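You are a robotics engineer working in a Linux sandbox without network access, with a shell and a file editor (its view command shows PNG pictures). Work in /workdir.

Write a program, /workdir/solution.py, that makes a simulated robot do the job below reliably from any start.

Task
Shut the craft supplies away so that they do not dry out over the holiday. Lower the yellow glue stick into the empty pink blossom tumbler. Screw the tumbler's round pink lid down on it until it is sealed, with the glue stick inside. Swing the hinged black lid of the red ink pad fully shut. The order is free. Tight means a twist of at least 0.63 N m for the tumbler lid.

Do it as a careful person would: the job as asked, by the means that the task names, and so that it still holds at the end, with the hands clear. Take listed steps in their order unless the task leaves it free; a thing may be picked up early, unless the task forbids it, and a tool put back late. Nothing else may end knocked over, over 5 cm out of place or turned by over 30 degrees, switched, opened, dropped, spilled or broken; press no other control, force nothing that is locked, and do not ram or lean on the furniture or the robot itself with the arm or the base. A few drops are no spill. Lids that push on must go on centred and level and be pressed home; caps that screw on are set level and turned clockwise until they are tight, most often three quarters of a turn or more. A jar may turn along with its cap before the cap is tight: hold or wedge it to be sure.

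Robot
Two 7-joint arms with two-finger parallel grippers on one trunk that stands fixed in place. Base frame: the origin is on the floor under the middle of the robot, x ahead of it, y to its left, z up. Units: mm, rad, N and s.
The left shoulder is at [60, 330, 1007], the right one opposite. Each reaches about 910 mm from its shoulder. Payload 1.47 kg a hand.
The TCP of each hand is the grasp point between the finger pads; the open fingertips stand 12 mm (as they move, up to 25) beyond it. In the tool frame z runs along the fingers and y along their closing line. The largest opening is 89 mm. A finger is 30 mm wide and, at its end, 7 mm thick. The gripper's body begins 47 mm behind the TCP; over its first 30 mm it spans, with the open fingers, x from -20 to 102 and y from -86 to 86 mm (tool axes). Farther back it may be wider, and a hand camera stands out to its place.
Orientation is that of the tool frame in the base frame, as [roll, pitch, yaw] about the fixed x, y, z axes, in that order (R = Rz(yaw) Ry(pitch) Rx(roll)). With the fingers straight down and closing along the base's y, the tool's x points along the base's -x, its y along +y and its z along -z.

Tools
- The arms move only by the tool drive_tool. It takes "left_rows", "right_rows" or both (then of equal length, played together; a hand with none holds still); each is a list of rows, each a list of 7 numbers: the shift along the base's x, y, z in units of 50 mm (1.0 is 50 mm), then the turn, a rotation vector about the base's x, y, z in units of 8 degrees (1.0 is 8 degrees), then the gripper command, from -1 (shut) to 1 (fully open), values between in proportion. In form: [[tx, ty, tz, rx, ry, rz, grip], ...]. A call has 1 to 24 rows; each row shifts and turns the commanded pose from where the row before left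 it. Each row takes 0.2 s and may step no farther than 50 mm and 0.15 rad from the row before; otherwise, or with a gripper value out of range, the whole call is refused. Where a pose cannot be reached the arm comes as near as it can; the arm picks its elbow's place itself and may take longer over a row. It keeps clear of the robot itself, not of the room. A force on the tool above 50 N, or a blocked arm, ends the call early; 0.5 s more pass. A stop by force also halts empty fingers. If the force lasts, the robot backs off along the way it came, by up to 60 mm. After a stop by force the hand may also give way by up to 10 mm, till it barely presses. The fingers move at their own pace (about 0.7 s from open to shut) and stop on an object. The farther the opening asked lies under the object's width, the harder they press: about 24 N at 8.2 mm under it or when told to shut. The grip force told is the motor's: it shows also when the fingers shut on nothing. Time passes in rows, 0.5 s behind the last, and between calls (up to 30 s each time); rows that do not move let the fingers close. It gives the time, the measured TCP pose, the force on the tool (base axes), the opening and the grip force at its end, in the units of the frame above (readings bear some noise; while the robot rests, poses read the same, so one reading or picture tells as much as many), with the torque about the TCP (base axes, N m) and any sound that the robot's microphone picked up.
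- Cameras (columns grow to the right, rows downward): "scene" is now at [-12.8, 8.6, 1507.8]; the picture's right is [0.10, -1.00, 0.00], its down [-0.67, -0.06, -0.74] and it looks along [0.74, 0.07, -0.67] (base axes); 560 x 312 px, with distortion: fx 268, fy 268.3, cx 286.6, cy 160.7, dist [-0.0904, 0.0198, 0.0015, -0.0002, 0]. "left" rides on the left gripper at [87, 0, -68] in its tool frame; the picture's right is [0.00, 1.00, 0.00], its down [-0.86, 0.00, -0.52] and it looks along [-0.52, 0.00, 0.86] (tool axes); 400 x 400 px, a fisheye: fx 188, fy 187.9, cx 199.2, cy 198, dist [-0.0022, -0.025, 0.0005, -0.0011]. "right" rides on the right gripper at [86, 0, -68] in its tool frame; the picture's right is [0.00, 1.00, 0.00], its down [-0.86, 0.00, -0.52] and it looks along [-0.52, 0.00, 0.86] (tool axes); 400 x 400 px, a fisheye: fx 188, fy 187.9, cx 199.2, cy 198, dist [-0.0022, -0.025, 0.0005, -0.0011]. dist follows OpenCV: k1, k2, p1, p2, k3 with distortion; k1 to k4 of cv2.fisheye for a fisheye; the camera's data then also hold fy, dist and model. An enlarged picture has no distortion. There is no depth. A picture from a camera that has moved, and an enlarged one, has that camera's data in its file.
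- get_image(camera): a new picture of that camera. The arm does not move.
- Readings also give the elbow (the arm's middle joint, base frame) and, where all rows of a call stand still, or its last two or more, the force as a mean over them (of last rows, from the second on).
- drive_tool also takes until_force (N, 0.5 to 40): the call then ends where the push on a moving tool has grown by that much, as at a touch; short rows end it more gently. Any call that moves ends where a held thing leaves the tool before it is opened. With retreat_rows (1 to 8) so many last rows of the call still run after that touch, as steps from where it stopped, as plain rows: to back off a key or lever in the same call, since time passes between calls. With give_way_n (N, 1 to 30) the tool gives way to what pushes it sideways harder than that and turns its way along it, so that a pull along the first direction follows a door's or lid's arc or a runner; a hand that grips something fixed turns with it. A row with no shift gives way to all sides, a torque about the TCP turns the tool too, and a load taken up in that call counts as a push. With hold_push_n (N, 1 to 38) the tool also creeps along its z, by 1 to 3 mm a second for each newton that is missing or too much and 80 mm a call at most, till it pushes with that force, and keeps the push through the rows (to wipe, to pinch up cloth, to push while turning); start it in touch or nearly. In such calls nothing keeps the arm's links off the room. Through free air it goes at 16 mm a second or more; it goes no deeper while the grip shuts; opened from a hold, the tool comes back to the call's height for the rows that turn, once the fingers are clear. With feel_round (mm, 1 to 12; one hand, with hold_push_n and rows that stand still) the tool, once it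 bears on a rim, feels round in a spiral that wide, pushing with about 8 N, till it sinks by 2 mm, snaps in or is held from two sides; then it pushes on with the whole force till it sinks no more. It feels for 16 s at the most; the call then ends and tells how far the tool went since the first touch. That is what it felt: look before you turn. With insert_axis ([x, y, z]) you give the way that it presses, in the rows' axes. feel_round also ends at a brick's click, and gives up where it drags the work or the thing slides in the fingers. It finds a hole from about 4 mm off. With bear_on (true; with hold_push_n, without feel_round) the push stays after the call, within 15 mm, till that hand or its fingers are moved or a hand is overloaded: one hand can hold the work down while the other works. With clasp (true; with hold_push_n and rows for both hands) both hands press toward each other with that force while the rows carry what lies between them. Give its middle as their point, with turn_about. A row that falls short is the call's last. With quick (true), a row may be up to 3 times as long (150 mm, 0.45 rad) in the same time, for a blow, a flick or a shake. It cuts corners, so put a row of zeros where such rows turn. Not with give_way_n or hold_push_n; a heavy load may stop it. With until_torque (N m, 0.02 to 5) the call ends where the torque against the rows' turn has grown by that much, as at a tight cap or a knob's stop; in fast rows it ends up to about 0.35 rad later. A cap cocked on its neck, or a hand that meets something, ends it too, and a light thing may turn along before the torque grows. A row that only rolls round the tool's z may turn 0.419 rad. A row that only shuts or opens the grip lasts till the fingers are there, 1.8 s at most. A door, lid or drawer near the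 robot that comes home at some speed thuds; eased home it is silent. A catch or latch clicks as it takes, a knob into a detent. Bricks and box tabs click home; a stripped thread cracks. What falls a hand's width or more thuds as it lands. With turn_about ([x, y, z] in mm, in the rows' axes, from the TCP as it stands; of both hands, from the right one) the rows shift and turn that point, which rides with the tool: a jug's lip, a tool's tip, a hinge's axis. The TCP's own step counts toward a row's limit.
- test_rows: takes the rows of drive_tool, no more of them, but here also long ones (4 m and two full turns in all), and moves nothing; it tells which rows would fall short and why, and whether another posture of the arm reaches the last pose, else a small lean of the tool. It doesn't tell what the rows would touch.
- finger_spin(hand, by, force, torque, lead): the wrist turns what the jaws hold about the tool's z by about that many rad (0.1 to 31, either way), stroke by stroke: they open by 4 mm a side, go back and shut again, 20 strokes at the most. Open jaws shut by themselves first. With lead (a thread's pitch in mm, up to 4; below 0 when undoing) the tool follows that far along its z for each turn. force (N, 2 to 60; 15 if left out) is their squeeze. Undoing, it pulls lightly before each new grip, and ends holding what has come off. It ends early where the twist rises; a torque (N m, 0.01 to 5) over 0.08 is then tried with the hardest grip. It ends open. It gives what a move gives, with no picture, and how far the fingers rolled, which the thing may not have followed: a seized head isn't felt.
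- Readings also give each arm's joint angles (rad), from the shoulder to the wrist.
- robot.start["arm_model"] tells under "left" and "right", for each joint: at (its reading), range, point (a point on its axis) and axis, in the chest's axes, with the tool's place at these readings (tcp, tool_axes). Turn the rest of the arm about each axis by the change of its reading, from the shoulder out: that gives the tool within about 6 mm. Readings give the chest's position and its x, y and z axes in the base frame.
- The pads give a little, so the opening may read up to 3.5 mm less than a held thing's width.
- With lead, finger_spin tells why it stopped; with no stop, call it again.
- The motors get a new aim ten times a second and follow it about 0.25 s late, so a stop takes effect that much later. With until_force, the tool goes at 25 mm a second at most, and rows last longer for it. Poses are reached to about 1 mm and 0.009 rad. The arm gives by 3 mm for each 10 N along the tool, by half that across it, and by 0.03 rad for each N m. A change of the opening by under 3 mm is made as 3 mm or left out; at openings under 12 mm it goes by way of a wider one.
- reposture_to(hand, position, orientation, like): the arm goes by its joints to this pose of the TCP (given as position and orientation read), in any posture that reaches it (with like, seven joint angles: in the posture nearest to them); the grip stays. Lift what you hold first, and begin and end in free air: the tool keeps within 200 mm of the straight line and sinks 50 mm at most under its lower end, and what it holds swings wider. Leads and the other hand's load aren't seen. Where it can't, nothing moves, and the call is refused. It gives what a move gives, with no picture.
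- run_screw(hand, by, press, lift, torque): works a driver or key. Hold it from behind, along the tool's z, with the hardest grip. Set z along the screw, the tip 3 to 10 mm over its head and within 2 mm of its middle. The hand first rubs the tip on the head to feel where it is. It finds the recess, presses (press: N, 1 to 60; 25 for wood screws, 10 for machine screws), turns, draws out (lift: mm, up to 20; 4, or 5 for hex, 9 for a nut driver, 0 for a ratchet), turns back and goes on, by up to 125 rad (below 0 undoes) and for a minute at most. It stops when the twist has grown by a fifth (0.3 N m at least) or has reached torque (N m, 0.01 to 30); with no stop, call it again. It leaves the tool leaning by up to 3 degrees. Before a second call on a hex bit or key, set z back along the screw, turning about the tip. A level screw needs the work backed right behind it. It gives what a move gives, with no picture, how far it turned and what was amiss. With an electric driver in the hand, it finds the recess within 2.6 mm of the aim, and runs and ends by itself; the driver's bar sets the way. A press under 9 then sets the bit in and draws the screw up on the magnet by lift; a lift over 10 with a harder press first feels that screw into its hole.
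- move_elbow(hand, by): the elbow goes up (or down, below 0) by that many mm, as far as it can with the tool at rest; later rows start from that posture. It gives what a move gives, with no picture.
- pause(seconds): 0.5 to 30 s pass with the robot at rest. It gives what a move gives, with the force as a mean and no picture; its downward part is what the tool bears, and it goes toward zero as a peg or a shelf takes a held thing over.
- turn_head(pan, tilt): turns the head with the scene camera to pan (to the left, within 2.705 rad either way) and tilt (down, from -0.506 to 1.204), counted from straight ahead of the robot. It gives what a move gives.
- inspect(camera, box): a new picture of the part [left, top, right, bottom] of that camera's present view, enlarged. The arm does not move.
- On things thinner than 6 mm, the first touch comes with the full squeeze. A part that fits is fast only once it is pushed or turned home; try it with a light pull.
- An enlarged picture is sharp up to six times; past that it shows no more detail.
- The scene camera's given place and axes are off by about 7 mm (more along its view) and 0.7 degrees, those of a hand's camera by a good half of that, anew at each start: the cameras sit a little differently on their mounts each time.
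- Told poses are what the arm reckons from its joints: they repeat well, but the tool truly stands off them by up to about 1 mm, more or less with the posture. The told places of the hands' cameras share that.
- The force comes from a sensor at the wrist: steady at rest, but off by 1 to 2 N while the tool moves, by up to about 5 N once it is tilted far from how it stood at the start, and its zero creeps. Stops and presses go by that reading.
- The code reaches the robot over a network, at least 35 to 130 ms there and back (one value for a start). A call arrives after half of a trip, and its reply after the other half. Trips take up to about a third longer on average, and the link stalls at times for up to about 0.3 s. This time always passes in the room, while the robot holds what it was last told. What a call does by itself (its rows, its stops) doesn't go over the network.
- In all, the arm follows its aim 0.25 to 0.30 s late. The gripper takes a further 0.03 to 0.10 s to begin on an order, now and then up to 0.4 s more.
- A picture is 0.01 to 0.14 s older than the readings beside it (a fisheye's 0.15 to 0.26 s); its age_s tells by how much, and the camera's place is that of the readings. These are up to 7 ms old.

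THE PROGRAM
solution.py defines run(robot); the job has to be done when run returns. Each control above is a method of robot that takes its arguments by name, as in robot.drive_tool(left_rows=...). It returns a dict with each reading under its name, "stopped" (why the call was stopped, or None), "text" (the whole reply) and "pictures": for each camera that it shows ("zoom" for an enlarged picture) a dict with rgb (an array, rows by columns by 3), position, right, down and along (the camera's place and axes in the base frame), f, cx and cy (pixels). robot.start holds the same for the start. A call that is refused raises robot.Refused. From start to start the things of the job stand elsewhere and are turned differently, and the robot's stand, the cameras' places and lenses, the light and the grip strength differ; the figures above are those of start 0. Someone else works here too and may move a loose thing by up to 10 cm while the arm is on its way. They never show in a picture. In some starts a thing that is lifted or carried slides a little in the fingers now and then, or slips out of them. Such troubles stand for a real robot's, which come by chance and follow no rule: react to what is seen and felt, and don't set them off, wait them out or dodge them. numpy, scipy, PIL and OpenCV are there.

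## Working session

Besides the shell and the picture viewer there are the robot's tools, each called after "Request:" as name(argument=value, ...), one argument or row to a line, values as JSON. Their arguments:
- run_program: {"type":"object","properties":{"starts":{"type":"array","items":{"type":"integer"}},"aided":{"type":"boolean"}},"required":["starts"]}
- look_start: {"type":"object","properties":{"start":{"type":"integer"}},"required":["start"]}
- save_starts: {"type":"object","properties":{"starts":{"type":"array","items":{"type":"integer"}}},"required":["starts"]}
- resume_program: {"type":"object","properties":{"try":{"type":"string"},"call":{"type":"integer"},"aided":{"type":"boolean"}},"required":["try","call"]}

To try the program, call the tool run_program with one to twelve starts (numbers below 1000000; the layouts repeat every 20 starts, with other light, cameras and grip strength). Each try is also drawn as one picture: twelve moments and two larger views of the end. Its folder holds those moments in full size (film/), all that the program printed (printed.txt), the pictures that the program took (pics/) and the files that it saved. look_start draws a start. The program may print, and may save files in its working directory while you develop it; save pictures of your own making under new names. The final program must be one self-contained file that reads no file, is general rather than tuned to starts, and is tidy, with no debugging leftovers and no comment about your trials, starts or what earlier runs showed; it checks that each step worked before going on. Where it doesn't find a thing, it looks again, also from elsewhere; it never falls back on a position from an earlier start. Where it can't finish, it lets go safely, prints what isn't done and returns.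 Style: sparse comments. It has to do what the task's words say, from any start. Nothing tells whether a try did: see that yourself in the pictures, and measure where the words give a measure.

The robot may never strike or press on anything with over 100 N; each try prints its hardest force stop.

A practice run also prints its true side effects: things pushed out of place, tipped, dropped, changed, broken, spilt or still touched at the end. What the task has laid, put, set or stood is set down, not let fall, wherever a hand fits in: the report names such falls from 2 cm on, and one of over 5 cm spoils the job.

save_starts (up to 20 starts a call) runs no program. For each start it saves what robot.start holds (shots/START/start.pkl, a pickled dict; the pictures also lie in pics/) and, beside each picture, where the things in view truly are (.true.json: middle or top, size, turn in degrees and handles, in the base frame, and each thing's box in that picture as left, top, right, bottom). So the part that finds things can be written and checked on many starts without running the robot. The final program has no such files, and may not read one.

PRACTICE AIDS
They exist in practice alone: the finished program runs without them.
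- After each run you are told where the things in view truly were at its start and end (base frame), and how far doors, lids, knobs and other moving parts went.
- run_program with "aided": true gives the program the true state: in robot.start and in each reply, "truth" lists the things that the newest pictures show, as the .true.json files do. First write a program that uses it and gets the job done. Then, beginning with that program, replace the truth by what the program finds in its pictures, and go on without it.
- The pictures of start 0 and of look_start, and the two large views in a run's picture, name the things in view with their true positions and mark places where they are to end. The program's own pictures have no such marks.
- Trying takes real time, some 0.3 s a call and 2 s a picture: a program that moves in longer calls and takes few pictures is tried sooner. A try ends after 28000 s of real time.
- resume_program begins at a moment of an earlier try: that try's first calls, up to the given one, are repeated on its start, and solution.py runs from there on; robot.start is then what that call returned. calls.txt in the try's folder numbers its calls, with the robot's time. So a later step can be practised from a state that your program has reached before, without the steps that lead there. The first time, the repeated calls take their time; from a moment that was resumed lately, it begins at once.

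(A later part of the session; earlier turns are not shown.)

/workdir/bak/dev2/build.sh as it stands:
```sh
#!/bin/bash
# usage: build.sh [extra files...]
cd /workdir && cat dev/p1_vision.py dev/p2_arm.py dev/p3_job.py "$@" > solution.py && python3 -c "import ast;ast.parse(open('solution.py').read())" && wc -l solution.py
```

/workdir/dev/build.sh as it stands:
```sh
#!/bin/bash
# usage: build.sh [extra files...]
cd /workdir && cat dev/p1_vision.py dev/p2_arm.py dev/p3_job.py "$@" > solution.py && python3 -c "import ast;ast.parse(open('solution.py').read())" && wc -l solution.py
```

```bash
cd /workdir; cat dev/p2_arm.py; cat dev/trace.py; cat dev/lg.sh dev/sum.sh dev/ls.sh; cat dev/m5.py; sed -n 255,270p dev/p3_job.py
```

```text
class Arm:
    """One arm: its commanded pose, its checked moves and its camera."""

    def __init__(self, robot, name):
        self.robot, self.name, self.reply = robot, name, robot.start
        self.side = 1 if name == 'left' else -1
        self.shoulder = np.array(robot.start['chest position']) + [60, 330 * self.side, 0]
        self.ready = Pose(np.array([620.0, 400 * self.side, 1080]), 0.0, 0.0)
        self.pose, self.opening = None, WIDE
        self.reach = 714.0
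        self.mount = None
        self.load = None
        self.clicks = 0

    def read(self, key):
        return np.array(self.reply[f'{self.name}_{key}'], float)

    def axes(self):
        return Rotation.from_euler('xyz', self.read('orientation')).as_matrix()

    def bearing(self, p):
        return angle_of(p[:2] - self.shoulder[:2])

    def distance(self, xy):
        return np.linalg.norm(xy - self.shoulder[:2], axis=-1)

    def reaches(self, *poses):
        wrists = (pose.p - frame(pose)[:, 2] * [215, 215, 273] for pose in poses)
        return all(330 < np.linalg.norm(w - self.shoulder) < self.reach for w in wrists)

    def view(self, close=False):
        if close:
            pic = self.robot.inspect(camera=self.name, box=[80, 80, 320, 320])['pictures']['zoom']
        else:
            pic = self.robot.get_image(camera=self.name)['pictures'][self.name]
        return View(pic, frame(self.pose), np.zeros(6) if self.mount is None else self.mount)

    def row(self, shift=np.zeros(3), turn=np.zeros(3)):
        grip = min(1.0, 2 * self.opening / WIDE - 1)
        return [float(v) for v in (*shift / 50, *turn / np.radians(8), grip)]

    def rows(self, start, end, step):
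        length, turns = np.linalg.norm(end.p - start.p), abs(np.subtract(end[1:], start[1:]))
        only_roll = length + turns[:2].sum() < 1e-6
        poses = between(start, end, int(max(length / step, turns.sum() / (0.4 if only_roll else 0.14))) + 1)
        return [self.row(q.p - p.p, Rotation.from_matrix(frame(q) @ frame(p).T).as_rotvec())
                for p, q in zip(poses, poses[1:])]

    def play(self, rows, **options):
        """Run rows; tell why they were stopped, if they were."""
        for i in range(0, len(rows), 24):
            self.reply = self.robot.drive_tool(**{f'{self.name}_rows': rows[i:i + 24]}, **options)
            self.clicks += 'heard: click' in self.reply['text']
            if self.reply['stopped']:
                break
        return self.reply['stopped']

    def resync(self):
        """Take the measured pose as the commanded one, keeping the present roll."""
        x, y, z = (self.axes() @ Rotation.from_rotvec(-self.pose.roll * UP).as_matrix()).T
        p = self.read('position')
        yaw = self.bearing(p) + wrap(angle_of(y) + np.pi / 2 - self.bearing(p))
        self.pose = Pose(p, yaw, float(np.arctan2(x[2], -z[2])), self.pose.roll)

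    def drive(self, rows, **options):
        if stopped := self.play(rows, **options):
            self.resync()
            raise Trouble(stopped.split(';')[0])

    def move(self, *poses, step=48.0, **options):
        """Go through poses in free air, and make sure of arriving."""
        rows = []
        for start, end in zip((self.pose,) + poses, poses):
            rows += self.rows(start, end, step) + [self.row()]
        self.drive(rows, **options)
        self.pose = poses[-1]
        shift = self.pose.p - self.read('position')
        turn = Rotation.from_matrix(frame(self.pose) @ self.axes().T).as_rotvec()
        if 1 < max(np.linalg.norm(shift), 80 * np.linalg.norm(turn)) < 10:
            self.drive([self.row(shift, turn)])
        if np.linalg.norm(self.pose.p - self.read('position')) > 4:
            self.reach -= 6
            self.resync()
            raise Trouble(f'the {self.name} hand fell short')

    def fly(self, pose):
        """Rise above all things, then go to a pose up there."""
        self.move(at_height(self.pose, max(self.pose.p[2], TRAVEL_Z)), pose)

    def touch(self, pose, force):
        """Go straight to a pose, slowly at the end, until something is felt; tell the way that was left."""
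        length = np.linalg.norm(pose.p - self.pose.p)
        way = (pose.p - self.pose.p) / length
        slow = moved(pose, -min(length, 30) * way)
        stopped = self.play(self.rows(self.pose, slow, 25.0) + self.rows(slow, pose, 2.2), until_force=force)
        if not stopped:
            self.pose = pose
            return 0.0
        if 'as much as was asked' not in stopped:
            self.resync()
            raise Trouble(stopped.split(';')[0])
        left = max(float((pose.p - self.read('position')) @ way), 0.01)
        self.pose = moved(pose, -left * way)
        return left

    def ease_in(self, pose, slack, tries):
        """Go straight to a pose, stepping towards any edge that is in the way; tell if it got there."""
        way = (pose.p - self.pose.p) / np.linalg.norm(pose.p - self.pose.p)
        for _ in range(tries):
            free = self.rest()
            left = self.touch(pose, 5.0)
            if left < slack:
                return True
            self.play([self.row(2 * way)])
            force, torque = self.rest() - free
            edge = np.cross(force, torque) * [1, 1, 0]
            pose = moved(pose, 1.3 * edge / (np.linalg.norm(edge) + 1e-9))
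            clear = moved(self.pose, -4 * way)
            self.pose = moved(self.pose, 2 * way)
            self.move(clear, moved(pose, -(left + 4) * way))
        return False

    def twist(self, angle, **options):
        turned = self.pose._replace(yaw=self.pose.yaw + angle)
        self.drive(self.rows(self.pose, turned, 1.0) + [self.row()] * 3, **options)
        self.pose = turned

    def fingers(self, opening):
        self.opening = opening
        self.play([self.row()])
        return float(self.read('width'))

    def rest(self):
        """Stand still for a steady reading of force and torque."""
        self.play([self.row()] * 2)
        return np.array([self.read('force'), self.read('ft_torque')])

    def reposture(self, pose, like):
        self.reply = self.robot.reposture_to(
            hand=self.name, position=[float(v) for v in pose.p],
            orientation=[np.pi, -float(pose.lean), float(pose.yaw)], like=like)
        self.pose = pose
        if self.reply['stopped']:
            self.resync()
            raise Trouble(self.reply['stopped'].split(';')[0])

    def park(self):
        """Draw the empty hand out, lift it and take it to its place at the side."""
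        if self.pose is self.ready:
            return
        if self.pose is not None:
            level = self.pose.lean > 1.3
            top = 1050 if level else TRAVEL_Z
            out = backed(self.pose, 110 if level else 65)
            for _ in range(3):
                if self.pose.p[2] < top - 10:
                    self.play(self.rows(self.pose, out, 25.0) + self.rows(out, at_height(out, top), 48.0))
                    self.resync()
            if not level:
                self.opening = WIDE
                self.play(self.rows(self.pose, self.ready, 48.0))
        posture = [-0.1, 0.32, -0.03, 1.31, 0.0, 1.52, -0.13]
        astray = np.linalg.norm(self.read('position') - self.ready.p) > 5
        if astray or abs(self.read('joint angles') - posture).max() > 0.6:
            self.reposture(self.ready, posture)
        self.pose = self.ready


_run = run
def run(robot):
    import builtins, traceback, time
    np.set_printoptions(precision=1, suppress=True, linewidth=200)
    out = open('log.txt', 'w'); known = {}; clock = [0.0]
    def log(*a): builtins.print(f'{clock[0]:6.1f}', *a, file=out, flush=True)
    globals()['LOG'] = log; globals()['KNOWN'] = known
    def pr(*a): log('PRINT', *a); builtins.print(*a)
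    globals()['print'] = pr
    def note(r):
        for t in r.get('truth', []): known[t['name']] = t
        if 'time' in r: clock[0] = r['time']
    class Tap:
        Refused = robot.Refused; start = robot.start; n = 0
        def __getattr__(s, name):
            def call(**k):
                r = getattr(robot, name)(**k); note(r); Tap.n += 1
                if name in ('drive_tool', 'reposture_to'):
                    h = k.get('hand') or ('left' if 'left_rows' in k else 'right')
                    opts = {a: b for a, b in k.items() if a in ('until_force', 'until_torque', 'hold_push_n')}
                    heard = [l for l in r['text'].split('\n') if 'heard' in l]
                    log(f'  #{Tap.n} {h[0]}', name[:4], len(k.get(h + '_rows', [])), opts or '', r[h + '_position'], np.round(r[h + '_orientation'], 2).tolist(), 'F', r[h + '_force'], 'Tz', r[h + '_ft_torque'][2], 'w', r[h + '_width'], r[h + '_grip_force'], 'q', np.array(r[h + '_joint angles']), *heard, (r['stopped'] or '')[:400 if 'asked' not in (r['stopped'] or '') else 18])
                return r
            return call
    TN = {'tumbler': 'blossom tumbler', 'capped tumbler': 'blossom tumbler', 'lid': 'tumbler lid', 'stick': 'glue stick', 'lying stick': 'glue stick', 'pad': 'ink pad', 'shut pad': 'ink pad'}
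    def fmt(s):
        if s is None: return 'None'
        t = known.get(TN.get(s.kind))
        return f'{s.kind} {s.xy} s={s.score:.2f}' + (f' yaw={np.degrees(s.yaw):.0f}' if s.kind in TURNED else '') + (f' err={s.xy - t["centre"][:2]}' if t else '')
    def wrapm(cls, name, after):
        f = getattr(cls, name)
        def g(self, *a, **k):
            r = f(self, *a, **k); after(self, r, *a, **k); return r
        g.__name__ = name
        setattr(cls, name, g)
    wrapm(Job, 'look', lambda j, r, arm, name, close=False: log('look', arm.name, 'close' if close else 'high', fmt(r)))
    wrapm(Job, 'survey', lambda j, r: log('survey', ' | '.join(fmt(t) for t in j.things.values()), 'skew', j.skew, 'padlid', known.get('ink pad lid', {}).get('now'), 'truelid', [known.get('tumbler lid', {}).get(k) for k in ('centre', 'tilt')], 'truestick', [known.get('glue stick', {}).get(k) for k in ('centre', 'tilt')]))
    wrapm(Job, 'calibrate', lambda j, r, arm: log('mount', arm.name, arm.mount * [1, 1, 1, 57, 57, 57]))
    wrapm(Job, 'set_down', lambda j, r, arm, pose: log('place', arm.name, pose.p))
    wrapm(Job, 'close_in', lambda j, r, name, plan, arm: log('grasp', name, r.arm.name, r.pose.p, f'yaw {r.pose.yaw:.2f} lean {r.pose.lean:.2f} open {r.opening:.0f}'))
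    wrapm(Job, 'tighten_lid', lambda j, r, idle: log('tight', r, 'idle', idle, 'turned', np.degrees(j.turned)))
    fc = fit_circle
    def fit(looks, sight, mount, calibrate=False):
        r = fc(looks, sight, mount, calibrate); log('   fit', sight.kind, f'score {sight.score:.2f} agree {r[2]:.2f}', r[0]); return r
    globals()['fit_circle'] = fit
    note(robot.start); tap = Tap()
    try:
        if 'PRELUDE' in globals(): PRELUDE(tap)
        globals().get('MAIN', _run)(tap)
    except Exception:
        log(traceback.format_exc()); raise
    log('END', 'cpu', round(time.process_time(), 1))
#!/bin/bash
# lg.sh run_dir [full]
f=/workdir/runs/$1/log.txt
if [ -z "$2" ]; then grep -v "  #" $f | cut -c1-330; else sed -E 's/ q \[[^]]*\]//' $f | cut -c1-220; fi
#!/bin/bash
# sum.sh prefix : short summary of each try
for r in /workdir/runs/$1*; do f=$r/log.txt; echo "== $(basename $r) calls=$(grep -c . $r/calls.txt) feel=$(grep -c "until_force': 5.0.*stopped" $f) press=$(grep -E "until_force': (8|16|26|36)" $f | grep -c .) click=$(grep -c 'heard: click' $f) other=$(grep -o 'heard: [a-z ,]*' $f | grep -v click | tr '\n' ';')"; grep -E "PRINT|place|entry|Traceback" $f | cut -c1-150 | grep -v "All done"; done
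#!/bin/bash
# stick story of each try
for r in /workdir/runs/$1*; do echo "== $(basename $r)"; grep -E "PRINT|place|grasp stick|survey|Trace|Error" $r/log.txt | sed -E 's/survey (tumbler [^s]*)s=[^|]*\| (lying stick [^|]*|stick [^|]*|None )\|.*truestick(.*)/\2 \3/; s/ +/ /g' | cut -c1-130 | awk '{k=$0; sub(/^ *[0-9.]+ /,"",k); if(!(k in seen)){print; seen[k]=1}}' | grep -v "^ *[0-9.]* stick \|dropped on" | head -${2:-16}; done

def MAIN(robot):
    import sys
    job = Job(robot); rng = np.random.default_rng(int(robot.start['right_position'][2] * 10 + robot.start['left_position'][0] * 7))
    drops = [0]
    move0 = Arm.move
    def move(arm, *poses, **k):
        if sys._getframe(1).f_code.co_name != 'lay_lid' or len(poses) != 2 or drops[0] >= 1: return move0(arm, *poses, **k)
        drops[0] += 1
        rows = arm.rows(arm.pose, poses[0], 48.0) + [arm.row()] + arm.rows(poses[0], poses[1], 48.0) + [arm.row()]
        n = int(rng.integers(0, len(rows) - 2))
        for r in rows[n:]: r[6] = 1.0
        LOG('DROP at row', n, 'of', len(rows))
        arm.opening = WIDE; arm.load = None
        arm.play(rows); arm.resync()
        raise Trouble('dropped on purpose')
    Arm.move = move
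    print(job.attempt(job.seal, 5)); job.survey()
    def take(self, name, grasp):
        arm, pose, opening = grasp
        sight = self.things[name]
        arm.move(backed(pose, 45))
        if not arm.ease_in(pose, 2.5, tries=6 if name == 'lid' else 1):
            raise Trouble(f'the fingers met the {name} too early')
        if abs(arm.fingers(0.0) - WIDTHS[sight.kind]) > 4:
            arm.fingers(opening)
            raise Trouble(f'the {name} is not between the fingers')
        arm.load = Load(sight, arm.pose._replace(p=arm.read('position')), opening)
        self.trying = []

    @staticmethod
    def let_go(arm, opening):
        arm.fingers(opening)
        arm.load = None
```

```bash
cd /workdir; dev/build.sh dev/trace.py; ls runs | tail -5
```

```text
1110 solution.py
038_start18
038_start19
038_start3
038_start5
038_start7
```

Request:
run_program(
  starts=[14,19,10,1,8,5],
  aided=true,
)

```text
start 14: the program ran to its end; ended at 234 s after 124 calls; force stops 0; side effects: none; picture: runs/039_start14/film.png
truly, at the start (base frame, mm): glue stick middle [570.0, 120.0, 788.0], turned -90.0 degrees; blossom tumbler middle [590.0, 0.0, 811.0], turned -90.0 degrees; ink pad lid middle [584.0, 250.0, 784.0], turned to 100.6 degrees (shut 0.0, open 180.0); tumbler lid middle [550.0, -150.0, 751.0], turned -90.0 degrees
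truly, at the end (base frame, mm): glue stick middle [592.0, -1.0, 792.0], turned -110.0 degrees; tumbler top [591.0, 2.0, 744.0], turned -90.0 degrees; blossom tumbler middle [591.0, 2.0, 811.0], turned -90.0 degrees; ink pad lid middle [535.0, 250.0, 755.0], turned to -0.0 degrees (shut 0.0, open 180.0); raised right page middle [805.0, -477.0, 786.0], its own corners [[693.0, -433.0, 753.0], [714.0, -558.0, 802.0], [916.0, -527.0, 802.0], [898.0, -401.0, 753.0]], 96% lying open; lilac puffy sticker middle [715.0, 308.0, 741.0], turned -90.0 degrees; rose puffy sticker middle [745.0, 332.0, 741.0], turned -90.0 degrees; sticker sheet middle [750.0, 320.0, 740.0], turned -90.0 degrees; ink pad middle [536.0, 250.0, 747.0], turned -90.0 degrees; blossom notebook middle [784.0, -346.0, 747.0], turned -81.0 degrees; brown gel pen tip middle [721.0, -246.0, 746.0], slid to -0.0 (shut 0.0, open 4.0); pale puffy sticker middle [775.0, 308.0, 741.0], turned -90.0 degrees; brown felt pen cap middle [788.0, -677.0, 861.0], turned -12.0 degrees; red felt pen cap middle [777.0, -686.0, 861.0], turned 78.0 degrees; pale pink highlighter cap middle [744.0, -229.0, 745.0], turned -82.0 degrees; notebook cover middle [806.0, -493.0, 742.0], turned to 180.0 degrees (shut 0.0, open 180.0)
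truly, parts that move: ink pad lid turns from 0 (shut) to 180 (open) degrees: 100.6 at the start, -0 to 100.6 on the way, -0 at the end; notebook cover turns from 0 (shut) to 180 (open) degrees: 180 at the start, 180 to 180 on the way, 180 at the end; left desk drawer slides from 0 (shut) to 330 (open) mm: 0 at the start, 0 to 0 on the way, 0 at the end; brown gel pen tip slides from 0 (shut) to 4 (open) mm: -0 at the start, -0 to -0 on the way, -0 at the end; brown gel pen clip turns from 0 (shut) to 12 (open) degrees: -0 at the start, -0 to -0 on the way, -0 at the end; blue wave pen clip turns from 0 (shut) to 12 (open) degrees: -0 at the start, -0 to -0 on the way, -0 at the end
The lid took 339 degrees and 0.86 N m.
All done.

start 19: the program ran to its end; ended at 236 s after 124 calls; force stops 0; side effects: none; picture: runs/039_start19/film.png
truly, at the start (base frame, mm): glue stick middle [620.0, 120.0, 788.0], turned -90.0 degrees; blossom tumbler middle [640.0, 0.0, 811.0], turned -90.0 degrees; ink pad lid middle [634.0, 250.0, 784.0], turned to 100.6 degrees (shut 0.0, open 180.0); tumbler lid middle [600.0, -150.0, 751.0], turned -90.0 degrees
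truly, at the end (base frame, mm): glue stick middle [644.0, -6.0, 792.0], turned -103.0 degrees; tumbler top [640.0, -1.0, 744.0], turned -89.0 degrees; blossom tumbler middle [640.0, -1.0, 811.0], turned -89.0 degrees; ink pad lid middle [586.0, 250.0, 755.0], turned to -0.0 degrees (shut 0.0, open 180.0); ink pad middle [586.0, 250.0, 747.0], turned -90.0 degrees; lilac puffy sticker middle [765.0, 308.0, 741.0], turned -90.0 degrees; raised right page middle [855.0, -477.0, 786.0], its own corners [[743.0, -433.0, 753.0], [764.0, -558.0, 802.0], [966.0, -527.0, 802.0], [948.0, -401.0, 753.0]], 96% lying open; rose puffy sticker middle [795.0, 332.0, 741.0], turned -90.0 degrees; sticker sheet middle [800.0, 320.0, 740.0], turned -90.0 degrees; brown gel pen tip middle [771.0, -246.0, 746.0], slid to -0.0 (shut 0.0, open 4.0); blossom notebook middle [834.0, -346.0, 747.0], turned -81.0 degrees; pale puffy sticker middle [825.0, 308.0, 741.0], turned -90.0 degrees; pale pink highlighter cap middle [794.0, -229.0, 745.0], turned -82.0 degrees; brown felt pen cap middle [838.0, -678.0, 861.0], turned -12.0 degrees; red felt pen cap middle [827.0, -686.0, 861.0], turned 78.0 degrees; rose highlighter cap middle [791.0, -214.0, 746.0], turned -83.0 degrees
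truly, parts that move: ink pad lid turns from 0 (shut) to 180 (open) degrees: 100.6 at the start, -0 to 100.6 on the way, -0 at the end; notebook cover turns from 0 (shut) to 180 (open) degrees: 180 at the start, 180 to 180 on the way, 180 at the end; left desk drawer slides from 0 (shut) to 330 (open) mm: 0 at the start, 0 to 0 on the way, 0 at the end; brown gel pen tip slides from 0 (shut) to 4 (open) mm: -0 at the start, -0 to -0 on the way, -0 at the end; brown gel pen clip turns from 0 (shut) to 12 (open) degrees: -0 at the start, -0 to -0 on the way, -0 at the end; blue wave pen clip turns from 0 (shut) to 12 (open) degrees: -0 at the start, -0 to -0 on the way, -0 at the end
The lid took 339 degrees and 0.86 N m.
All done.

start 10: the program ran to its end; ended at 238 s after 131 calls; force stops 0; side effects: none; picture: runs/039_start10/film.png
truly, at the start (base frame, mm): glue stick middle [620.0, 20.0, 788.0], turned -90.0 degrees; tumbler top [640.0, -100.0, 744.0], turned -90.0 degrees; blossom tumbler middle [640.0, -100.0, 811.0], turned -90.0 degrees; ink pad lid middle [634.0, 150.0, 784.0], turned to 100.6 degrees (shut 0.0, open 180.0); ink pad middle [584.0, 150.0, 747.0], turned -90.0 degrees
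truly, at the end (base frame, mm): glue stick middle [551.0, -76.0, 792.0], turned -116.0 degrees; tumbler top [551.0, -76.0, 744.0], turned -98.0 degrees; blossom tumbler middle [551.0, -76.0, 811.0], turned -98.0 degrees; ink pad lid middle [585.0, 149.0, 755.0], turned to -0.0 degrees (shut 0.0, open 180.0); brown gel pen tip middle [771.0, -346.0, 746.0], slid to -0.0 (shut 0.0, open 4.0); pale pink highlighter cap middle [794.0, -329.0, 745.0], turned -82.0 degrees; rose highlighter cap middle [791.0, -314.0, 746.0], turned -83.0 degrees; tumbler lid middle [551.0, -76.0, 880.0], turned -97.0 degrees; coral felt pen cap middle [795.0, -295.0, 746.0], turned -87.0 degrees; blue wave pen middle [828.0, -349.0, 745.0], turned -84.0 degrees; blossom notebook middle [834.0, -446.0, 747.0], turned -81.0 degrees; brown gel pen middle [830.0, -337.0, 745.0], turned -81.0 degrees; raised right page middle [855.0, -577.0, 786.0], its own corners [[742.0, -533.0, 753.0], [764.0, -658.0, 802.0], [966.0, -627.0, 802.0], [948.0, -501.0, 753.0]], 96% lying open; lilac puffy sticker middle [765.0, 208.0, 741.0], turned -90.0 degrees; rose puffy sticker middle [795.0, 232.0, 741.0], turned -90.0 degrees; pale pink highlighter middle [850.0, -322.0, 745.0], turned -82.0 degrees
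truly, parts that move: ink pad lid turns from 0 (shut) to 180 (open) degrees: 100.6 at the start, -0 to 100.6 on the way, -0 at the end; left desk drawer slides from 0 (shut) to 330 (open) mm: 0 at the start, 0 to 0 on the way, 0 at the end; brown gel pen tip slides from 0 (shut) to 4 (open) mm: -0 at the start, -0 to -0 on the way, -0 at the end; kitchen scale tare button slides from 0 (shut) to 2 (open) mm: -0 at the start, -0 to -0 on the way, -0 at the end; brown gel pen clip turns from 0 (shut) to 12 (open) degrees: -0 at the start, -0 to -0 on the way, -0 at the end
stow_stick: the tumbler is not where it was seen
The lid took 339 degrees and 0.88 N m.
All done.

start 1: the program ran to its end; ended at 285 s after 161 calls; force stops 0; side effects: none; picture: runs/039_start1/film.png
truly, at the start (base frame, mm): glue stick middle [770.0, -30.0, 788.0], turned -90.0 degrees; tumbler top [790.0, -150.0, 744.0], turned -90.0 degrees; blossom tumbler middle [790.0, -150.0, 811.0], turned -90.0 degrees; ink pad lid middle [784.0, 100.0, 784.0], turned to 100.6 degrees (shut 0.0, open 180.0)
truly, at the end (base frame, mm): glue stick middle [683.0, -147.0, 792.0], turned -91.0 degrees; tumbler top [690.0, -147.0, 744.0], turned -96.0 degrees; blossom tumbler middle [690.0, -147.0, 811.0], turned -96.0 degrees; ink pad lid middle [735.0, 99.0, 755.0], turned to -0.0 degrees (shut 0.0, open 180.0); tumbler lid middle [690.0, -147.0, 880.0], turned -84.0 degrees
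truly, parts that move: ink pad lid turns from 0 (shut) to 180 (open) degrees: 100.6 at the start, -0 to 100.6 on the way, -0 at the end; left desk drawer slides from 0 (shut) to 330 (open) mm: 0 at the start, 0 to 0 on the way, 0 at the end; brown gel pen tip slides from 0 (shut) to 4 (open) mm: -0 at the start, -0 to -0 on the way, -0 at the end; brown gel pen clip turns from 0 (shut) to 12 (open) degrees: -0 at the start, -0 to -0 on the way, -0 at the end
seal: the outline of the tumbler is unclear
The lid took 343 degrees and 0.85 N m.
All done.

start 8: the program ran to its end; ended at 344 s after 198 calls; force stops 0; side effects: none; picture: runs/039_start8/film.png
truly, at the start (base frame, mm): glue stick middle [720.0, 170.0, 788.0], turned -90.0 degrees; tumbler top [740.0, 50.0, 744.0], turned -90.0 degrees; blossom tumbler middle [740.0, 50.0, 811.0], turned -90.0 degrees; ink pad lid middle [734.0, 300.0, 784.0], turned to 100.6 degrees (shut 0.0, open 180.0)
truly, at the end (base frame, mm): glue stick middle [630.0, 19.0, 792.0], turned -79.0 degrees; tumbler top [628.0, 17.0, 744.0], turned -92.0 degrees; blossom tumbler middle [628.0, 17.0, 811.0], turned -92.0 degrees; ink pad lid middle [684.0, 300.0, 755.0], turned to -0.0 degrees (shut 0.0, open 180.0); ink pad middle [685.0, 300.0, 747.0], turned -90.0 degrees; lilac puffy sticker middle [865.0, 358.0, 741.0], turned -90.0 degrees; tumbler lid middle [628.0, 17.0, 880.0], turned -79.0 degrees; rose puffy sticker middle [895.0, 382.0, 741.0], turned -90.0 degrees; sticker sheet middle [900.0, 370.0, 740.0], turned -90.0 degrees; red felt pen cap middle [927.0, -636.0, 861.0], turned 78.0 degrees; raised right page middle [955.0, -427.0, 786.0], its own corners [[843.0, -383.0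, 753.0], [864.0, -508.0, 802.0], [1066.0, -477.0, 802.0], [1048.0, -351.0, 753.0]], 96% lying open; brown felt pen cap middle [938.0, -628.0, 861.0], turned -12.0 degrees
truly, parts that move: ink pad lid turns from 0 (shut) to 180 (open) degrees: 100.6 at the start, -0 to 100.6 on the way, -0 at the end; left desk drawer slides from 0 (shut) to 330 (open) mm: 0 at the start, 0 to 0 on the way, 0 at the end; kitchen scale tare button slides from 0 (shut) to 2 (open) mm: -0 at the start, -0 to -0 on the way, -0 at the end; brown gel pen tip slides from 0 (shut) to 4 (open) mm: -0 at the start, -0 to -0 on the way, -0 at the end; brown gel pen clip turns from 0 (shut) to 12 (open) degrees: -0 at the start, -0 to -0 on the way, -0 at the end
shut_pad: the pad is not where it was seen
stow_stick: the views of the tumbler disagree
stow_stick: stopped in row 6 (left hand): the held thing left the tool
The lid took 338 degrees and 0.85 N m.
All done.

start 5: the program ran to its end; ended at 218 s after 120 calls; force stops 0; side effects: none; picture: runs/039_start5/film.png
truly, at the start (base frame, mm): glue stick middle [620.0, 20.0, 788.0], turned -90.0 degrees; tumbler top [640.0, -100.0, 744.0], turned -90.0 degrees; blossom tumbler middle [640.0, -100.0, 811.0], turned -90.0 degrees; ink pad lid middle [634.0, 150.0, 784.0], turned to 100.6 degrees (shut 0.0, open 180.0); tumbler lid middle [600.0, -250.0, 751.0], turned -90.0 degrees
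truly, at the end (base frame, mm): glue stick middle [638.0, -97.0, 792.0], turned -119.0 degrees; tumbler top [640.0, -99.0, 744.0], turned -95.0 degrees; blossom tumbler middle [640.0, -99.0, 811.0], turned -95.0 degrees; ink pad lid middle [585.0, 150.0, 755.0], turned to -0.0 degrees (shut 0.0, open 180.0); tumbler lid middle [640.0, -99.0, 880.0], turned -83.0 degrees; brown gel pen tip middle [771.0, -346.0, 746.0], slid to -0.0 (shut 0.0, open 4.0); pale pink highlighter cap middle [794.0, -329.0, 745.0], turned -82.0 degrees; rose highlighter cap middle [791.0, -314.0, 746.0], turned -83.0 degrees; coral felt pen cap middle [795.0, -295.0, 746.0], turned -87.0 degrees; blue wave pen middle [828.0, -349.0, 745.0], turned -84.0 degrees; blossom notebook middle [834.0, -446.0, 747.0], turned -81.0 degrees; brown gel pen middle [830.0, -337.0, 745.0], turned -81.0 degrees; raised right page middle [855.0, -577.0, 786.0], its own corners [[742.0, -533.0, 753.0], [764.0, -658.0, 802.0], [966.0, -627.0, 802.0], [948.0, -501.0, 753.0]], 96% lying open; lilac puffy sticker middle [765.0, 208.0, 741.0], turned -90.0 degrees; rose puffy sticker middle [795.0, 232.0, 741.0], turned -90.0 degrees; ink pad middle [586.0, 150.0, 747.0], turned -90.0 degrees
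truly, parts that move: ink pad lid turns from 0 (shut) to 180 (open) degrees: 100.6 at the start, -0 to 100.6 on the way, -0 at the end; left desk drawer slides from 0 (shut) to 330 (open) mm: 0 at the start, 0 to 0 on the way, 0 at the end; brown gel pen tip slides from 0 (shut) to 4 (open) mm: -0 at the start, -0 to -0 on the way, -0 at the end; brown gel pen clip turns from 0 (shut) to 12 (open) degrees: -0 at the start, -0 to -0 on the way, -0 at the end
The lid took 341 degrees and 0.85 N m.
All done.
```

```bash
cd /workdir; dev/sum.sh 039; for s in 1 8 10; do echo == $s; dev/lg.sh 039_start$s | tail -42; done
```

```text
== 039_start1 calls=161 feel=1 press=1 click=1 other=
  64.3 place right [ 690.  -150.   863.2]
 167.7 PRINT seal: the outline of the tumbler is unclear
 272.2 PRINT The lid took 343 degrees and 0.85 N m.
== 039_start10 calls=131 feel=1 press=1 click=1 other=
  38.4 PRINT stow_stick: the tumbler is not where it was seen
 224.3 PRINT The lid took 339 degrees and 0.88 N m.
== 039_start14 calls=124 feel=1 press=1 click=1 other=
 220.0 PRINT The lid took 339 degrees and 0.86 N m.
== 039_start19 calls=124 feel=1 press=1 click=1 other=
 222.6 PRINT The lid took 339 degrees and 0.86 N m.
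== 039_start5 calls=120 feel=1 press=1 click=1 other=
 204.4 PRINT The lid took 341 degrees and 0.85 N m.
== 039_start8 calls=198 feel=3 press=1 click=1 other=heard: thud stopped in row ;
  11.1 PRINT shut_pad: the pad is not where it was seen
  52.2 PRINT stow_stick: the views of the tumbler disagree
  86.4 place left [630.  15. 862.]
 125.0 PRINT stow_stick: stopped in row 6 (left hand): the held thing left the tool
 330.3 PRINT The lid took 338 degrees and 0.85 N m.
== 1
  47.5 grasp tumbler right [ 791.7 -150.6  863.2] yaw 0.24 lean 0.30 open 89
  64.3 place right [ 690.  -150.   863.2]
  68.6 survey tumbler [ 684. -156.] s=0.91 err=[-4. -6.] | stick [772. -36.] s=0.83 err=[ 2. -6.] | lid [ 752. -304.] s=0.85 err=[ 2. -4.] | shut pad [730.  92.] s=0.97 yaw=0 err=[-5. -7.] skew [0. 0.] padlid -0.0 truelid [[750.0, -300.0, 751.0], 0] truestick [[770.0, -30.0, 788.0], 0]
  72.6    fit mouth score 1.00 agree 0.86 [ 688.7 -149.3]
  72.6 look right high tumbler [ 688.7 -149.3] s=0.91 err=[0.7 0.7]
  75.3    fit mouth score 1.00 agree 0.82 [ 689.2 -150.6]
  75.3 look right close tumbler [ 689.2 -150.6] s=0.91 err=[ 1.2 -0.6]
  75.3 grasp tumbler right [ 689.2 -150.6  874. ] yaw 0.28 lean 0.00 open 89
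  77.6 look right high stick [772. -28.] s=0.96 err=[2. 2.]
  81.5 look right close stick [772. -30.] s=0.98 err=[2. 0.]
  81.5 grasp stick right [766.3 -32.4 837.4] yaw 0.40 lean 0.50 open 56
 109.7 survey tumbler [ 688. -156.] s=0.91 err=[-1. -5.] | None | lid [ 752. -304.] s=0.85 err=[ 2. -4.] | shut pad [728.  92.] s=0.97 yaw=0 err=[-7. -7.] skew [0. 0.] padlid -0.0 truelid [[750.0, -300.0, 751.0], 0] truestick [[682.0, -154.0, 792.0], 0]
 114.1    fit mouth score 1.00 agree 0.93 [ 690.2 -151.3]
 114.1 look right high tumbler [ 690.2 -151.3] s=0.91 err=[ 1.2 -0.3]
 117.4    fit mouth score 1.00 agree 0.87 [ 689.2 -150.9]
 117.4 look right close tumbler [ 689.2 -150.9] s=0.91 err=[0.2 0.1]
 117.4 grasp tumbler right [ 689.2 -150.9  874. ] yaw 0.28 lean 0.00 open 89
 119.6    fit lid score 1.00 agree 0.98 [ 754.  -296.6]
 119.6 look right high lid [ 754.  -296.6] s=0.85 err=[4.  3.4]
 126.1    fit lid score 0.99 agree 0.99 [ 751.6 -300.2]
 126.1 look right close lid [ 751.6 -300.2] s=0.85 err=[ 1.6 -0.2]
 127.5    fit lid score 0.99 agree 0.99 [ 751.4 -300.1]
 127.5 look right close lid [ 751.4 -300.1] s=0.85 err=[ 1.4 -0.1]
 127.5 grasp lid right [ 751.4 -300.1  757.4] yaw 0.04 lean 0.05 open 89
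 167.7    fit cap score 0.90 agree 0.17 [ 699.2 -148. ]
 167.7 PRINT seal: the outline of the tumbler is unclear
 179.2 survey capped tumbler [ 692. -156.] s=0.73 err=[ 2. -5.] | None | None | shut pad [728.  92.] s=0.97 yaw=0 err=[-7. -7.] skew [0. 0.] padlid -0.0 truelid [[690.0, -151.0, 883.0], 0] truestick [[683.0, -152.0, 792.0], 0]
 183.7    fit cap score 0.91 agree 0.68 [ 691.  -149.9]
 183.7 look right high capped tumbler [ 691.  -149.9] s=0.73 err=[1.  1.1]
 185.2    fit cap score 0.90 agree 0.78 [ 691.1 -150.1]
 185.2 look right close capped tumbler [ 691.1 -150.1] s=0.73 err=[1.1 0.9]
 185.2 grasp tumbler right [ 691.1 -150.1  887. ] yaw 0.88 lean 0.00 open 89
 207.4    fit cap score 0.92 agree 0.79 [ 691.9 -148.4]
 207.4 look right high capped tumbler [ 691.9 -148.4] s=0.73 err=[0.9 0.6]
 209.7    fit cap score 0.92 agree 0.79 [ 692.2 -148.3]
 209.7 look right close capped tumbler [ 692.2 -148.3] s=0.73 err=[1.2 0.7]
 209.7 grasp tumbler right [ 692.2 -148.3  887. ] yaw 0.88 lean 0.00 open 89
 270.1 tight 0.85 idle 0.01 turned 342.5599169577547
 272.2 PRINT The lid took 343 degrees and 0.85 N m.
 285.2 survey capped tumbler [ 688. -152.] s=0.75 err=[-2. -5.] | None | None | shut pad [728.  92.] s=0.97 yaw=0 err=[-7. -7.] skew [0. 0.] padlid -0.0 truelid [[690.0, -147.0, 880.0], 0] truestick [[683.0, -147.0, 792.0], 0]
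 285.2 PRINT All done.
 285.2 END cpu 8.5
== 8
  91.3 survey tumbler [632.  20.] s=0.85 err=[3. 5.] | stick [724. 172.] s=0.81 err=[4. 2.] | lid [704. -92.] s=0.93 err=[4. 8.] | shut pad [680. 300.] s=0.97 yaw=0 err=[-5.  0.] skew [ 28. -10.] padlid -0.0 truelid [[700.0, -100.0, 751.0], 0] truestick [[720.0, 170.0, 788.0], 0]
  96.1    fit mouth score 1.00 agree 0.88 [626.8  11.6]
  96.1 look right high tumbler [626.8  11.6] s=0.85 err=[-2.2 -3.4]
 104.8    fit mouth score 1.00 agree 0.83 [629.5  14.7]
 104.8 mount right [ 1.7 -1.2 -0.2 -0.1  0.7  0. ]
 104.8    fit mouth score 1.00 agree 0.83 [629.1  14.8]
 104.8 look right close tumbler [629.1  14.8] s=0.85 err=[ 0.1 -0.2]
 104.8 grasp tumbler right [629.1  14.8 874. ] yaw 0.54 lean 0.00 open 89
 112.1 look left high stick [722. 170.] s=0.75 err=[2. 0.]
 115.5 look left close stick [720. 170.] s=0.85 err=[0. 0.]
 115.5 grasp stick left [718.7 170.3 838.9] yaw -0.24 lean 0.10 open 56
 125.0 PRINT stow_stick: stopped in row 6 (left hand): the held thing left the tool
 129.9 survey tumbler [632.  20.] s=0.86 err=[3. 5.] | lying stick [782. 130.] s=0.52 yaw=-38 err=[0. 2.] | lid [704. -92.] s=0.93 err=[4. 8.] | shut pad [680. 300.] s=0.97 yaw=0 err=[-5.  0.] skew [ 28. -10.] padlid -0.0 truelid [[700.0, -100.0, 751.0], 0] truestick [[782.0, 128.0, 753.0], 90]
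 134.5    fit mouth score 1.00 agree 0.91 [629.7  14.8]
 134.5 look right high tumbler [629.7  14.8] s=0.86 err=[ 0.7 -0.2]
 136.4    fit mouth score 1.00 agree 0.88 [629.4  15.2]
 136.4 look right close tumbler [629.4  15.2] s=0.86 err=[0.4 0.2]
 136.4 grasp tumbler right [629.4  15.2 874. ] yaw 0.54 lean 0.00 open 89
 145.6 look left high lying stick [786. 124.] s=0.74 yaw=-36 err=[ 4. -4.]
 153.1 look left close lying stick [786. 126.] s=0.89 yaw=-36 err=[ 4. -2.]
 153.1 grasp stick left [752.5 150.4 769.3] yaw -0.63 lean 0.96 open 46
 190.7 survey tumbler [628.  20.] s=0.87 err=[-1.  4.] | None | lid [704. -92.] s=0.93 err=[4. 8.] | shut pad [680. 300.] s=0.97 yaw=0 err=[-5.  0.] skew [ 28. -10.] padlid -0.0 truelid [[700.0, -100.0, 751.0], 0] truestick [[630.0, 18.0, 792.0], 180]
 195.9    fit mouth score 0.96 agree 0.84 [629.4  16.3]
 195.9 look right high tumbler [629.4  16.3] s=0.87 err=[0.4 0.3]
 198.6    fit mouth score 0.85 agree 0.83 [629.3  15.8]
 198.6 look right close tumbler [629.3  15.8] s=0.87 err=[ 0.3 -0.2]
 198.6 grasp tumbler right [629.3  15.8 874. ] yaw 0.55 lean 0.00 open 89
 201.3    fit lid score 1.00 agree 0.98 [ 701.9 -100.4]
 201.3 look right high lid [ 701.9 -100.4] s=0.93 err=[ 1.9 -0.4]
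 209.6    fit lid score 0.95 agree 0.93 [ 699.9 -100. ]
 209.6 look right close lid [ 699.9 -100. ] s=0.93 err=[-0.1 -0. ]
 209.6 grasp lid right [ 699.9 -100.   757.4] yaw 0.04 lean 0.05 open 89
 252.9    fit cap score 0.91 agree 0.53 [628.4  17.6]
 252.9 look right high capped tumbler [628.4  17.6] s=0.87 err=[0.4 0.6]
 254.4    fit cap score 0.90 agree 0.44 [630.8  18.5]
 254.4 look right close capped tumbler [630.8  18.5] s=0.87 err=[2.8 1.5]
 254.4 grasp tumbler right [630.8  18.5 887. ] yaw 0.55 lean 0.00 open 89
 328.5 tight 0.85 idle 0.0 turned 337.88092973956
 330.3 PRINT The lid took 338 degrees and 0.85 N m.
 343.4 survey capped tumbler [632.  20.] s=0.80 err=[4. 3.] | None | None | shut pad [680. 300.] s=0.97 yaw=0 err=[-5.  0.] skew [ 28. -10.] padlid -0.0 truelid [[628.0, 17.0, 880.0], 0] truestick [[630.0, 19.0, 792.0], 180]
 343.4 PRINT All done.
 343.4 END cpu 11.1
== 10
   7.9 survey tumbler [ 632. -104.] s=0.83 err=[-8. -4.] | stick [620.  16.] s=0.87 err=[ 0. -4.] | lid [ 600. -252.] s=0.93 err=[ 0. -2.] | pad [580. 146.] s=0.84 yaw=-2 err=[-4. -4.] skew [0. 0.] padlid 100.6 truelid [[600.0, -250.0, 751.0], 0] truestick [[620.0, 20.0, 788.0], 0]
  11.7 look left high pad [586. 150.] s=0.73 yaw=0 err=[2. 0.]
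  16.2 look left high pad [586. 150.] s=0.77 yaw=0 err=[2. 0.]
  16.2 grasp pad left [576.  150.  814.5] yaw 0.00 lean 0.00 open 36
  34.9 survey tumbler [ 632. -104.] s=0.83 err=[-8. -4.] | stick [620.  16.] s=0.87 err=[ 0. -4.] | lid [ 600. -252.] s=0.92 err=[ 0. -2.] | shut pad [580. 144.] s=0.98 yaw=0 err=[-6. -5.] skew [0. 0.] padlid -0.0 truelid [[600.0, -250.0, 751.0], 0] truestick [[620.0, 20.0, 788.0], 0]
  38.4    fit mouth score 1.00 agree 0.98 [578.5 -77. ]
  38.4 look right high tumbler [578.5 -77. ] s=0.83 err=[16.5  3. ]
  38.4 PRINT stow_stick: the tumbler is not where it was seen
  41.6 survey tumbler [544. -80.] s=0.79 err=[-8. -2.] | stick [620.  16.] s=0.90 err=[ 0. -4.] | lid [ 600. -252.] s=0.93 err=[ 0. -2.] | shut pad [580. 144.] s=0.98 yaw=0 err=[-6. -5.] skew [0. 0.] padlid -0.0 truelid [[600.0, -250.0, 751.0], 0] truestick [[620.0, 20.0, 788.0], 0]
  46.1    fit mouth score 1.00 agree 0.91 [553.9 -71.3]
  46.1 look right high tumbler [553.9 -71.3] s=0.79 err=[1.9 6.7]
  54.1    fit mouth score 1.00 agree 0.87 [552.3 -78.1]
  54.1 mount right [-2.7  5.7 -4.4  0.   0.3 -0. ]
  54.1    fit mouth score 1.00 agree 0.88 [552.2 -78.2]
  54.1 look right close tumbler [552.2 -78.2] s=0.79 err=[ 0.2 -0.2]
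  55.7    fit mouth score 1.00 agree 0.86 [552.2 -78.4]
  55.7 look right close tumbler [552.2 -78.4] s=0.79 err=[ 0.2 -0.4]
  55.7 grasp tumbler right [552.2 -78.4 874. ] yaw 0.47 lean 0.00 open 89
  57.8 look right high stick [622.  20.] s=0.73 err=[2. 0.]
  61.3 look right close stick [620.  18.] s=0.83 err=[ 0. -2.]
  61.3 grasp stick right [620.  18. 839.] yaw 0.56 lean 0.00 open 56
  90.2 survey tumbler [544. -80.] s=0.78 err=[-9. -2.] | None | lid [ 600. -252.] s=0.93 err=[ 0. -2.] | shut pad [580. 144.] s=0.98 yaw=0 err=[-6. -5.] skew [0. 0.] padlid -0.0 truelid [[600.0, -250.0, 751.0], 0] truestick [[553.0, -78.0, 792.0], 0]
  94.2    fit mouth score 1.00 agree 0.90 [552.9 -78.6]
  94.2 look right high tumbler [552.9 -78.6] s=0.78 err=[-0.1 -0.6]
  96.2    fit mouth score 1.00 agree 0.82 [552.3 -78.4]
  96.2 look right close tumbler [552.3 -78.4] s=0.78 err=[-0.7 -0.4]
  96.2 grasp tumbler right [552.3 -78.4 874. ] yaw 0.47 lean 0.00 open 89
  98.4    fit lid score 1.00 agree 0.98 [ 601.7 -250.1]
  98.4 look right high lid [ 601.7 -250.1] s=0.93 err=[ 1.7 -0.1]
 105.7    fit lid score 0.98 agree 0.99 [ 599.4 -250.8]
 105.7 look right close lid [ 599.4 -250.8] s=0.93 err=[-0.6 -0.8]
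 105.7 grasp lid right [ 599.4 -250.8  756.7] yaw 0.15 lean 0.00 open 89
 145.4    fit cap score 0.92 agree 0.57 [553.6 -79.2]
 145.4 look right high capped tumbler [553.6 -79.2] s=0.78 err=[ 0.6 -1.2]
 146.9    fit cap score 0.91 agree 0.60 [553.3 -78.9]
 146.9 look right close capped tumbler [553.3 -78.9] s=0.78 err=[ 0.3 -0.9]
 146.9 grasp tumbler right [553.3 -78.9 887. ] yaw 0.47 lean 0.00 open 89
 221.6 tight 0.88 idle 0.0 turned 339.3700213827674
 224.3 PRINT The lid took 339 degrees and 0.88 N m.
 238.3 survey capped tumbler [544. -80.] s=0.84 err=[-7. -4.] | None | None | shut pad [580. 144.] s=0.98 yaw=0 err=[-6. -5.] skew [0. 0.] padlid -0.0 truelid [[551.0, -76.0, 880.0], 0] truestick [[551.0, -76.0, 792.0], 0]
 238.3 PRINT All done.
 238.3 END cpu 7.1
```

```bash
cd /workdir; ls runs/039_start1/pics | grep png | tail -14; ls runs/039_start8/pics | grep png| tail -6; ls runs/039_start10/pics | grep png| tail -6; for s in 14 19 5; do dev/lg.sh 039_start$s | grep -E "cap"; done; cat dev/mont.py
```

```text
087_right.png
091_zoom.png
093_right.png
097_zoom.png
099_right.png
102_zoom.png
104_zoom.png
128_right.png
135_zoom.png
138_right.png
140_zoom.png
151_right.png
153_zoom.png
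193_zoom.png
152_zoom.png
154_right.png
158_zoom.png
181_right.png
183_zoom.png
234_zoom.png
078_zoom.png
080_right.png
084_zoom.png
107_right.png
109_zoom.png
160_zoom.png
 154.4    fit cap score 0.90 agree 0.60 [591.1   1.9]
 154.4 look right high capped tumbler [591.1   1.9] s=0.74 err=[0.1 0.9]
 157.5    fit cap score 0.91 agree 0.74 [591.1   2. ]
 157.5 look right close capped tumbler [591.1   2. ] s=0.74 err=[0.1 1. ]
 233.7 survey capped tumbler [600.  -4.] s=0.77 err=[ 9. -6.] | None | None | shut pad [550. 244.] s=0.99 yaw=0 err=[14. -6.] skew [0. 0.] padlid -0.0 truelid [[591.0, 2.0, 880.0], 0] truestick [[592.0, -1.0, 792.0], 0]
 159.8    fit cap score 0.92 agree 0.71 [638.8  -2.5]
 159.8 look right high capped tumbler [638.8  -2.5] s=0.76 err=[-1.2 -1.5]
 161.4    fit cap score 0.93 agree 0.63 [639.   -2.2]
 161.4 look right close capped tumbler [639.   -2.2] s=0.76 err=[-1.  -1.2]
 235.7 survey capped tumbler [636.  -4.] s=0.70 err=[-4. -3.] | None | None | shut pad [586. 244.] s=0.98 yaw=0 err=[ 0. -6.] skew [0. 0.] padlid -0.0 truelid [[640.0, -1.0, 880.0], 0] truestick [[644.0, -6.0, 792.0], 0]
 135.9    fit cap score 0.91 agree 0.42 [641.3 -95.3]
 135.9 look right high capped tumbler [641.3 -95.3] s=0.82 err=[1.3 4.7]
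 137.4    fit cap score 0.91 agree 0.67 [639.5 -99.6]
 137.4 look right close capped tumbler [639.5 -99.6] s=0.82 err=[-0.5  0.4]
 138.9    fit cap score 0.92 agree 0.72 [639.8 -99.6]
 138.9 look right close capped tumbler [639.8 -99.6] s=0.82 err=[-0.2  0.4]
 217.8 survey capped tumbler [636. -96.] s=0.71 err=[-4.  3.] | None | None | shut pad [584. 152.] s=0.98 yaw=0 err=[-2.  2.] skew [0. 0.] padlid -0.0 truelid [[640.0, -99.0, 880.0], 0] truestick [[638.0, -97.0, 792.0], 0]
import sys
from PIL import Image, ImageDraw
out=sys.argv[1]; cols=int(sys.argv[2]); sc=float(sys.argv[3]); fs=sys.argv[4:]
ims=[Image.open(f).convert('RGB') for f in fs]
ims=[i.resize((int(i.width*sc),int(i.height*sc)),Image.BICUBIC) for i in ims]
w=max(i.width for i in ims); h=max(i.height for i in ims)
M=Image.new('RGB',(w*cols,h*((len(ims)+cols-1)//cols)))
for k,i in enumerate(ims):
    ImageDraw.Draw(i).text((2,2),fs[k].replace('runs/','').replace('pics/','')[-34:],fill=(255,255,0))
    M.paste(i,((k%cols)*w,(k//cols)*h))
M.save(out)
```

```bash
cd /workdir; python3 -c "
from PIL import Image
for f in ['runs/039_start1/pics/128_right.png','runs/039_start8/pics/183_zoom.png']: print(Image.open(f).size)"; ls runs/039_start5/pics | grep png | tail -5; python3 - <<'E'
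from PIL import Image
fs=['runs/039_start1/pics/128_right.png','runs/039_start8/pics/181_right.png','runs/039_start8/pics/183_zoom.png','runs/039_start10/pics/109_zoom.png','runs/039_start1/pics/153_zoom.png','runs/039_start1/pics/151_right.png']
M=Image.new('RGB',(1500,1000))
for k,f in enumerate(fs): M.paste(Image.open(f).convert('RGB').resize((500,500),Image.BICUBIC),((k%3)*500,(k//3)*500))
M.save('pics/cap1.png')
E
```

```text
(400, 400)
(400, 400)
077_zoom.png
098_right.png
100_zoom.png
103_zoom.png
147_zoom.png
```

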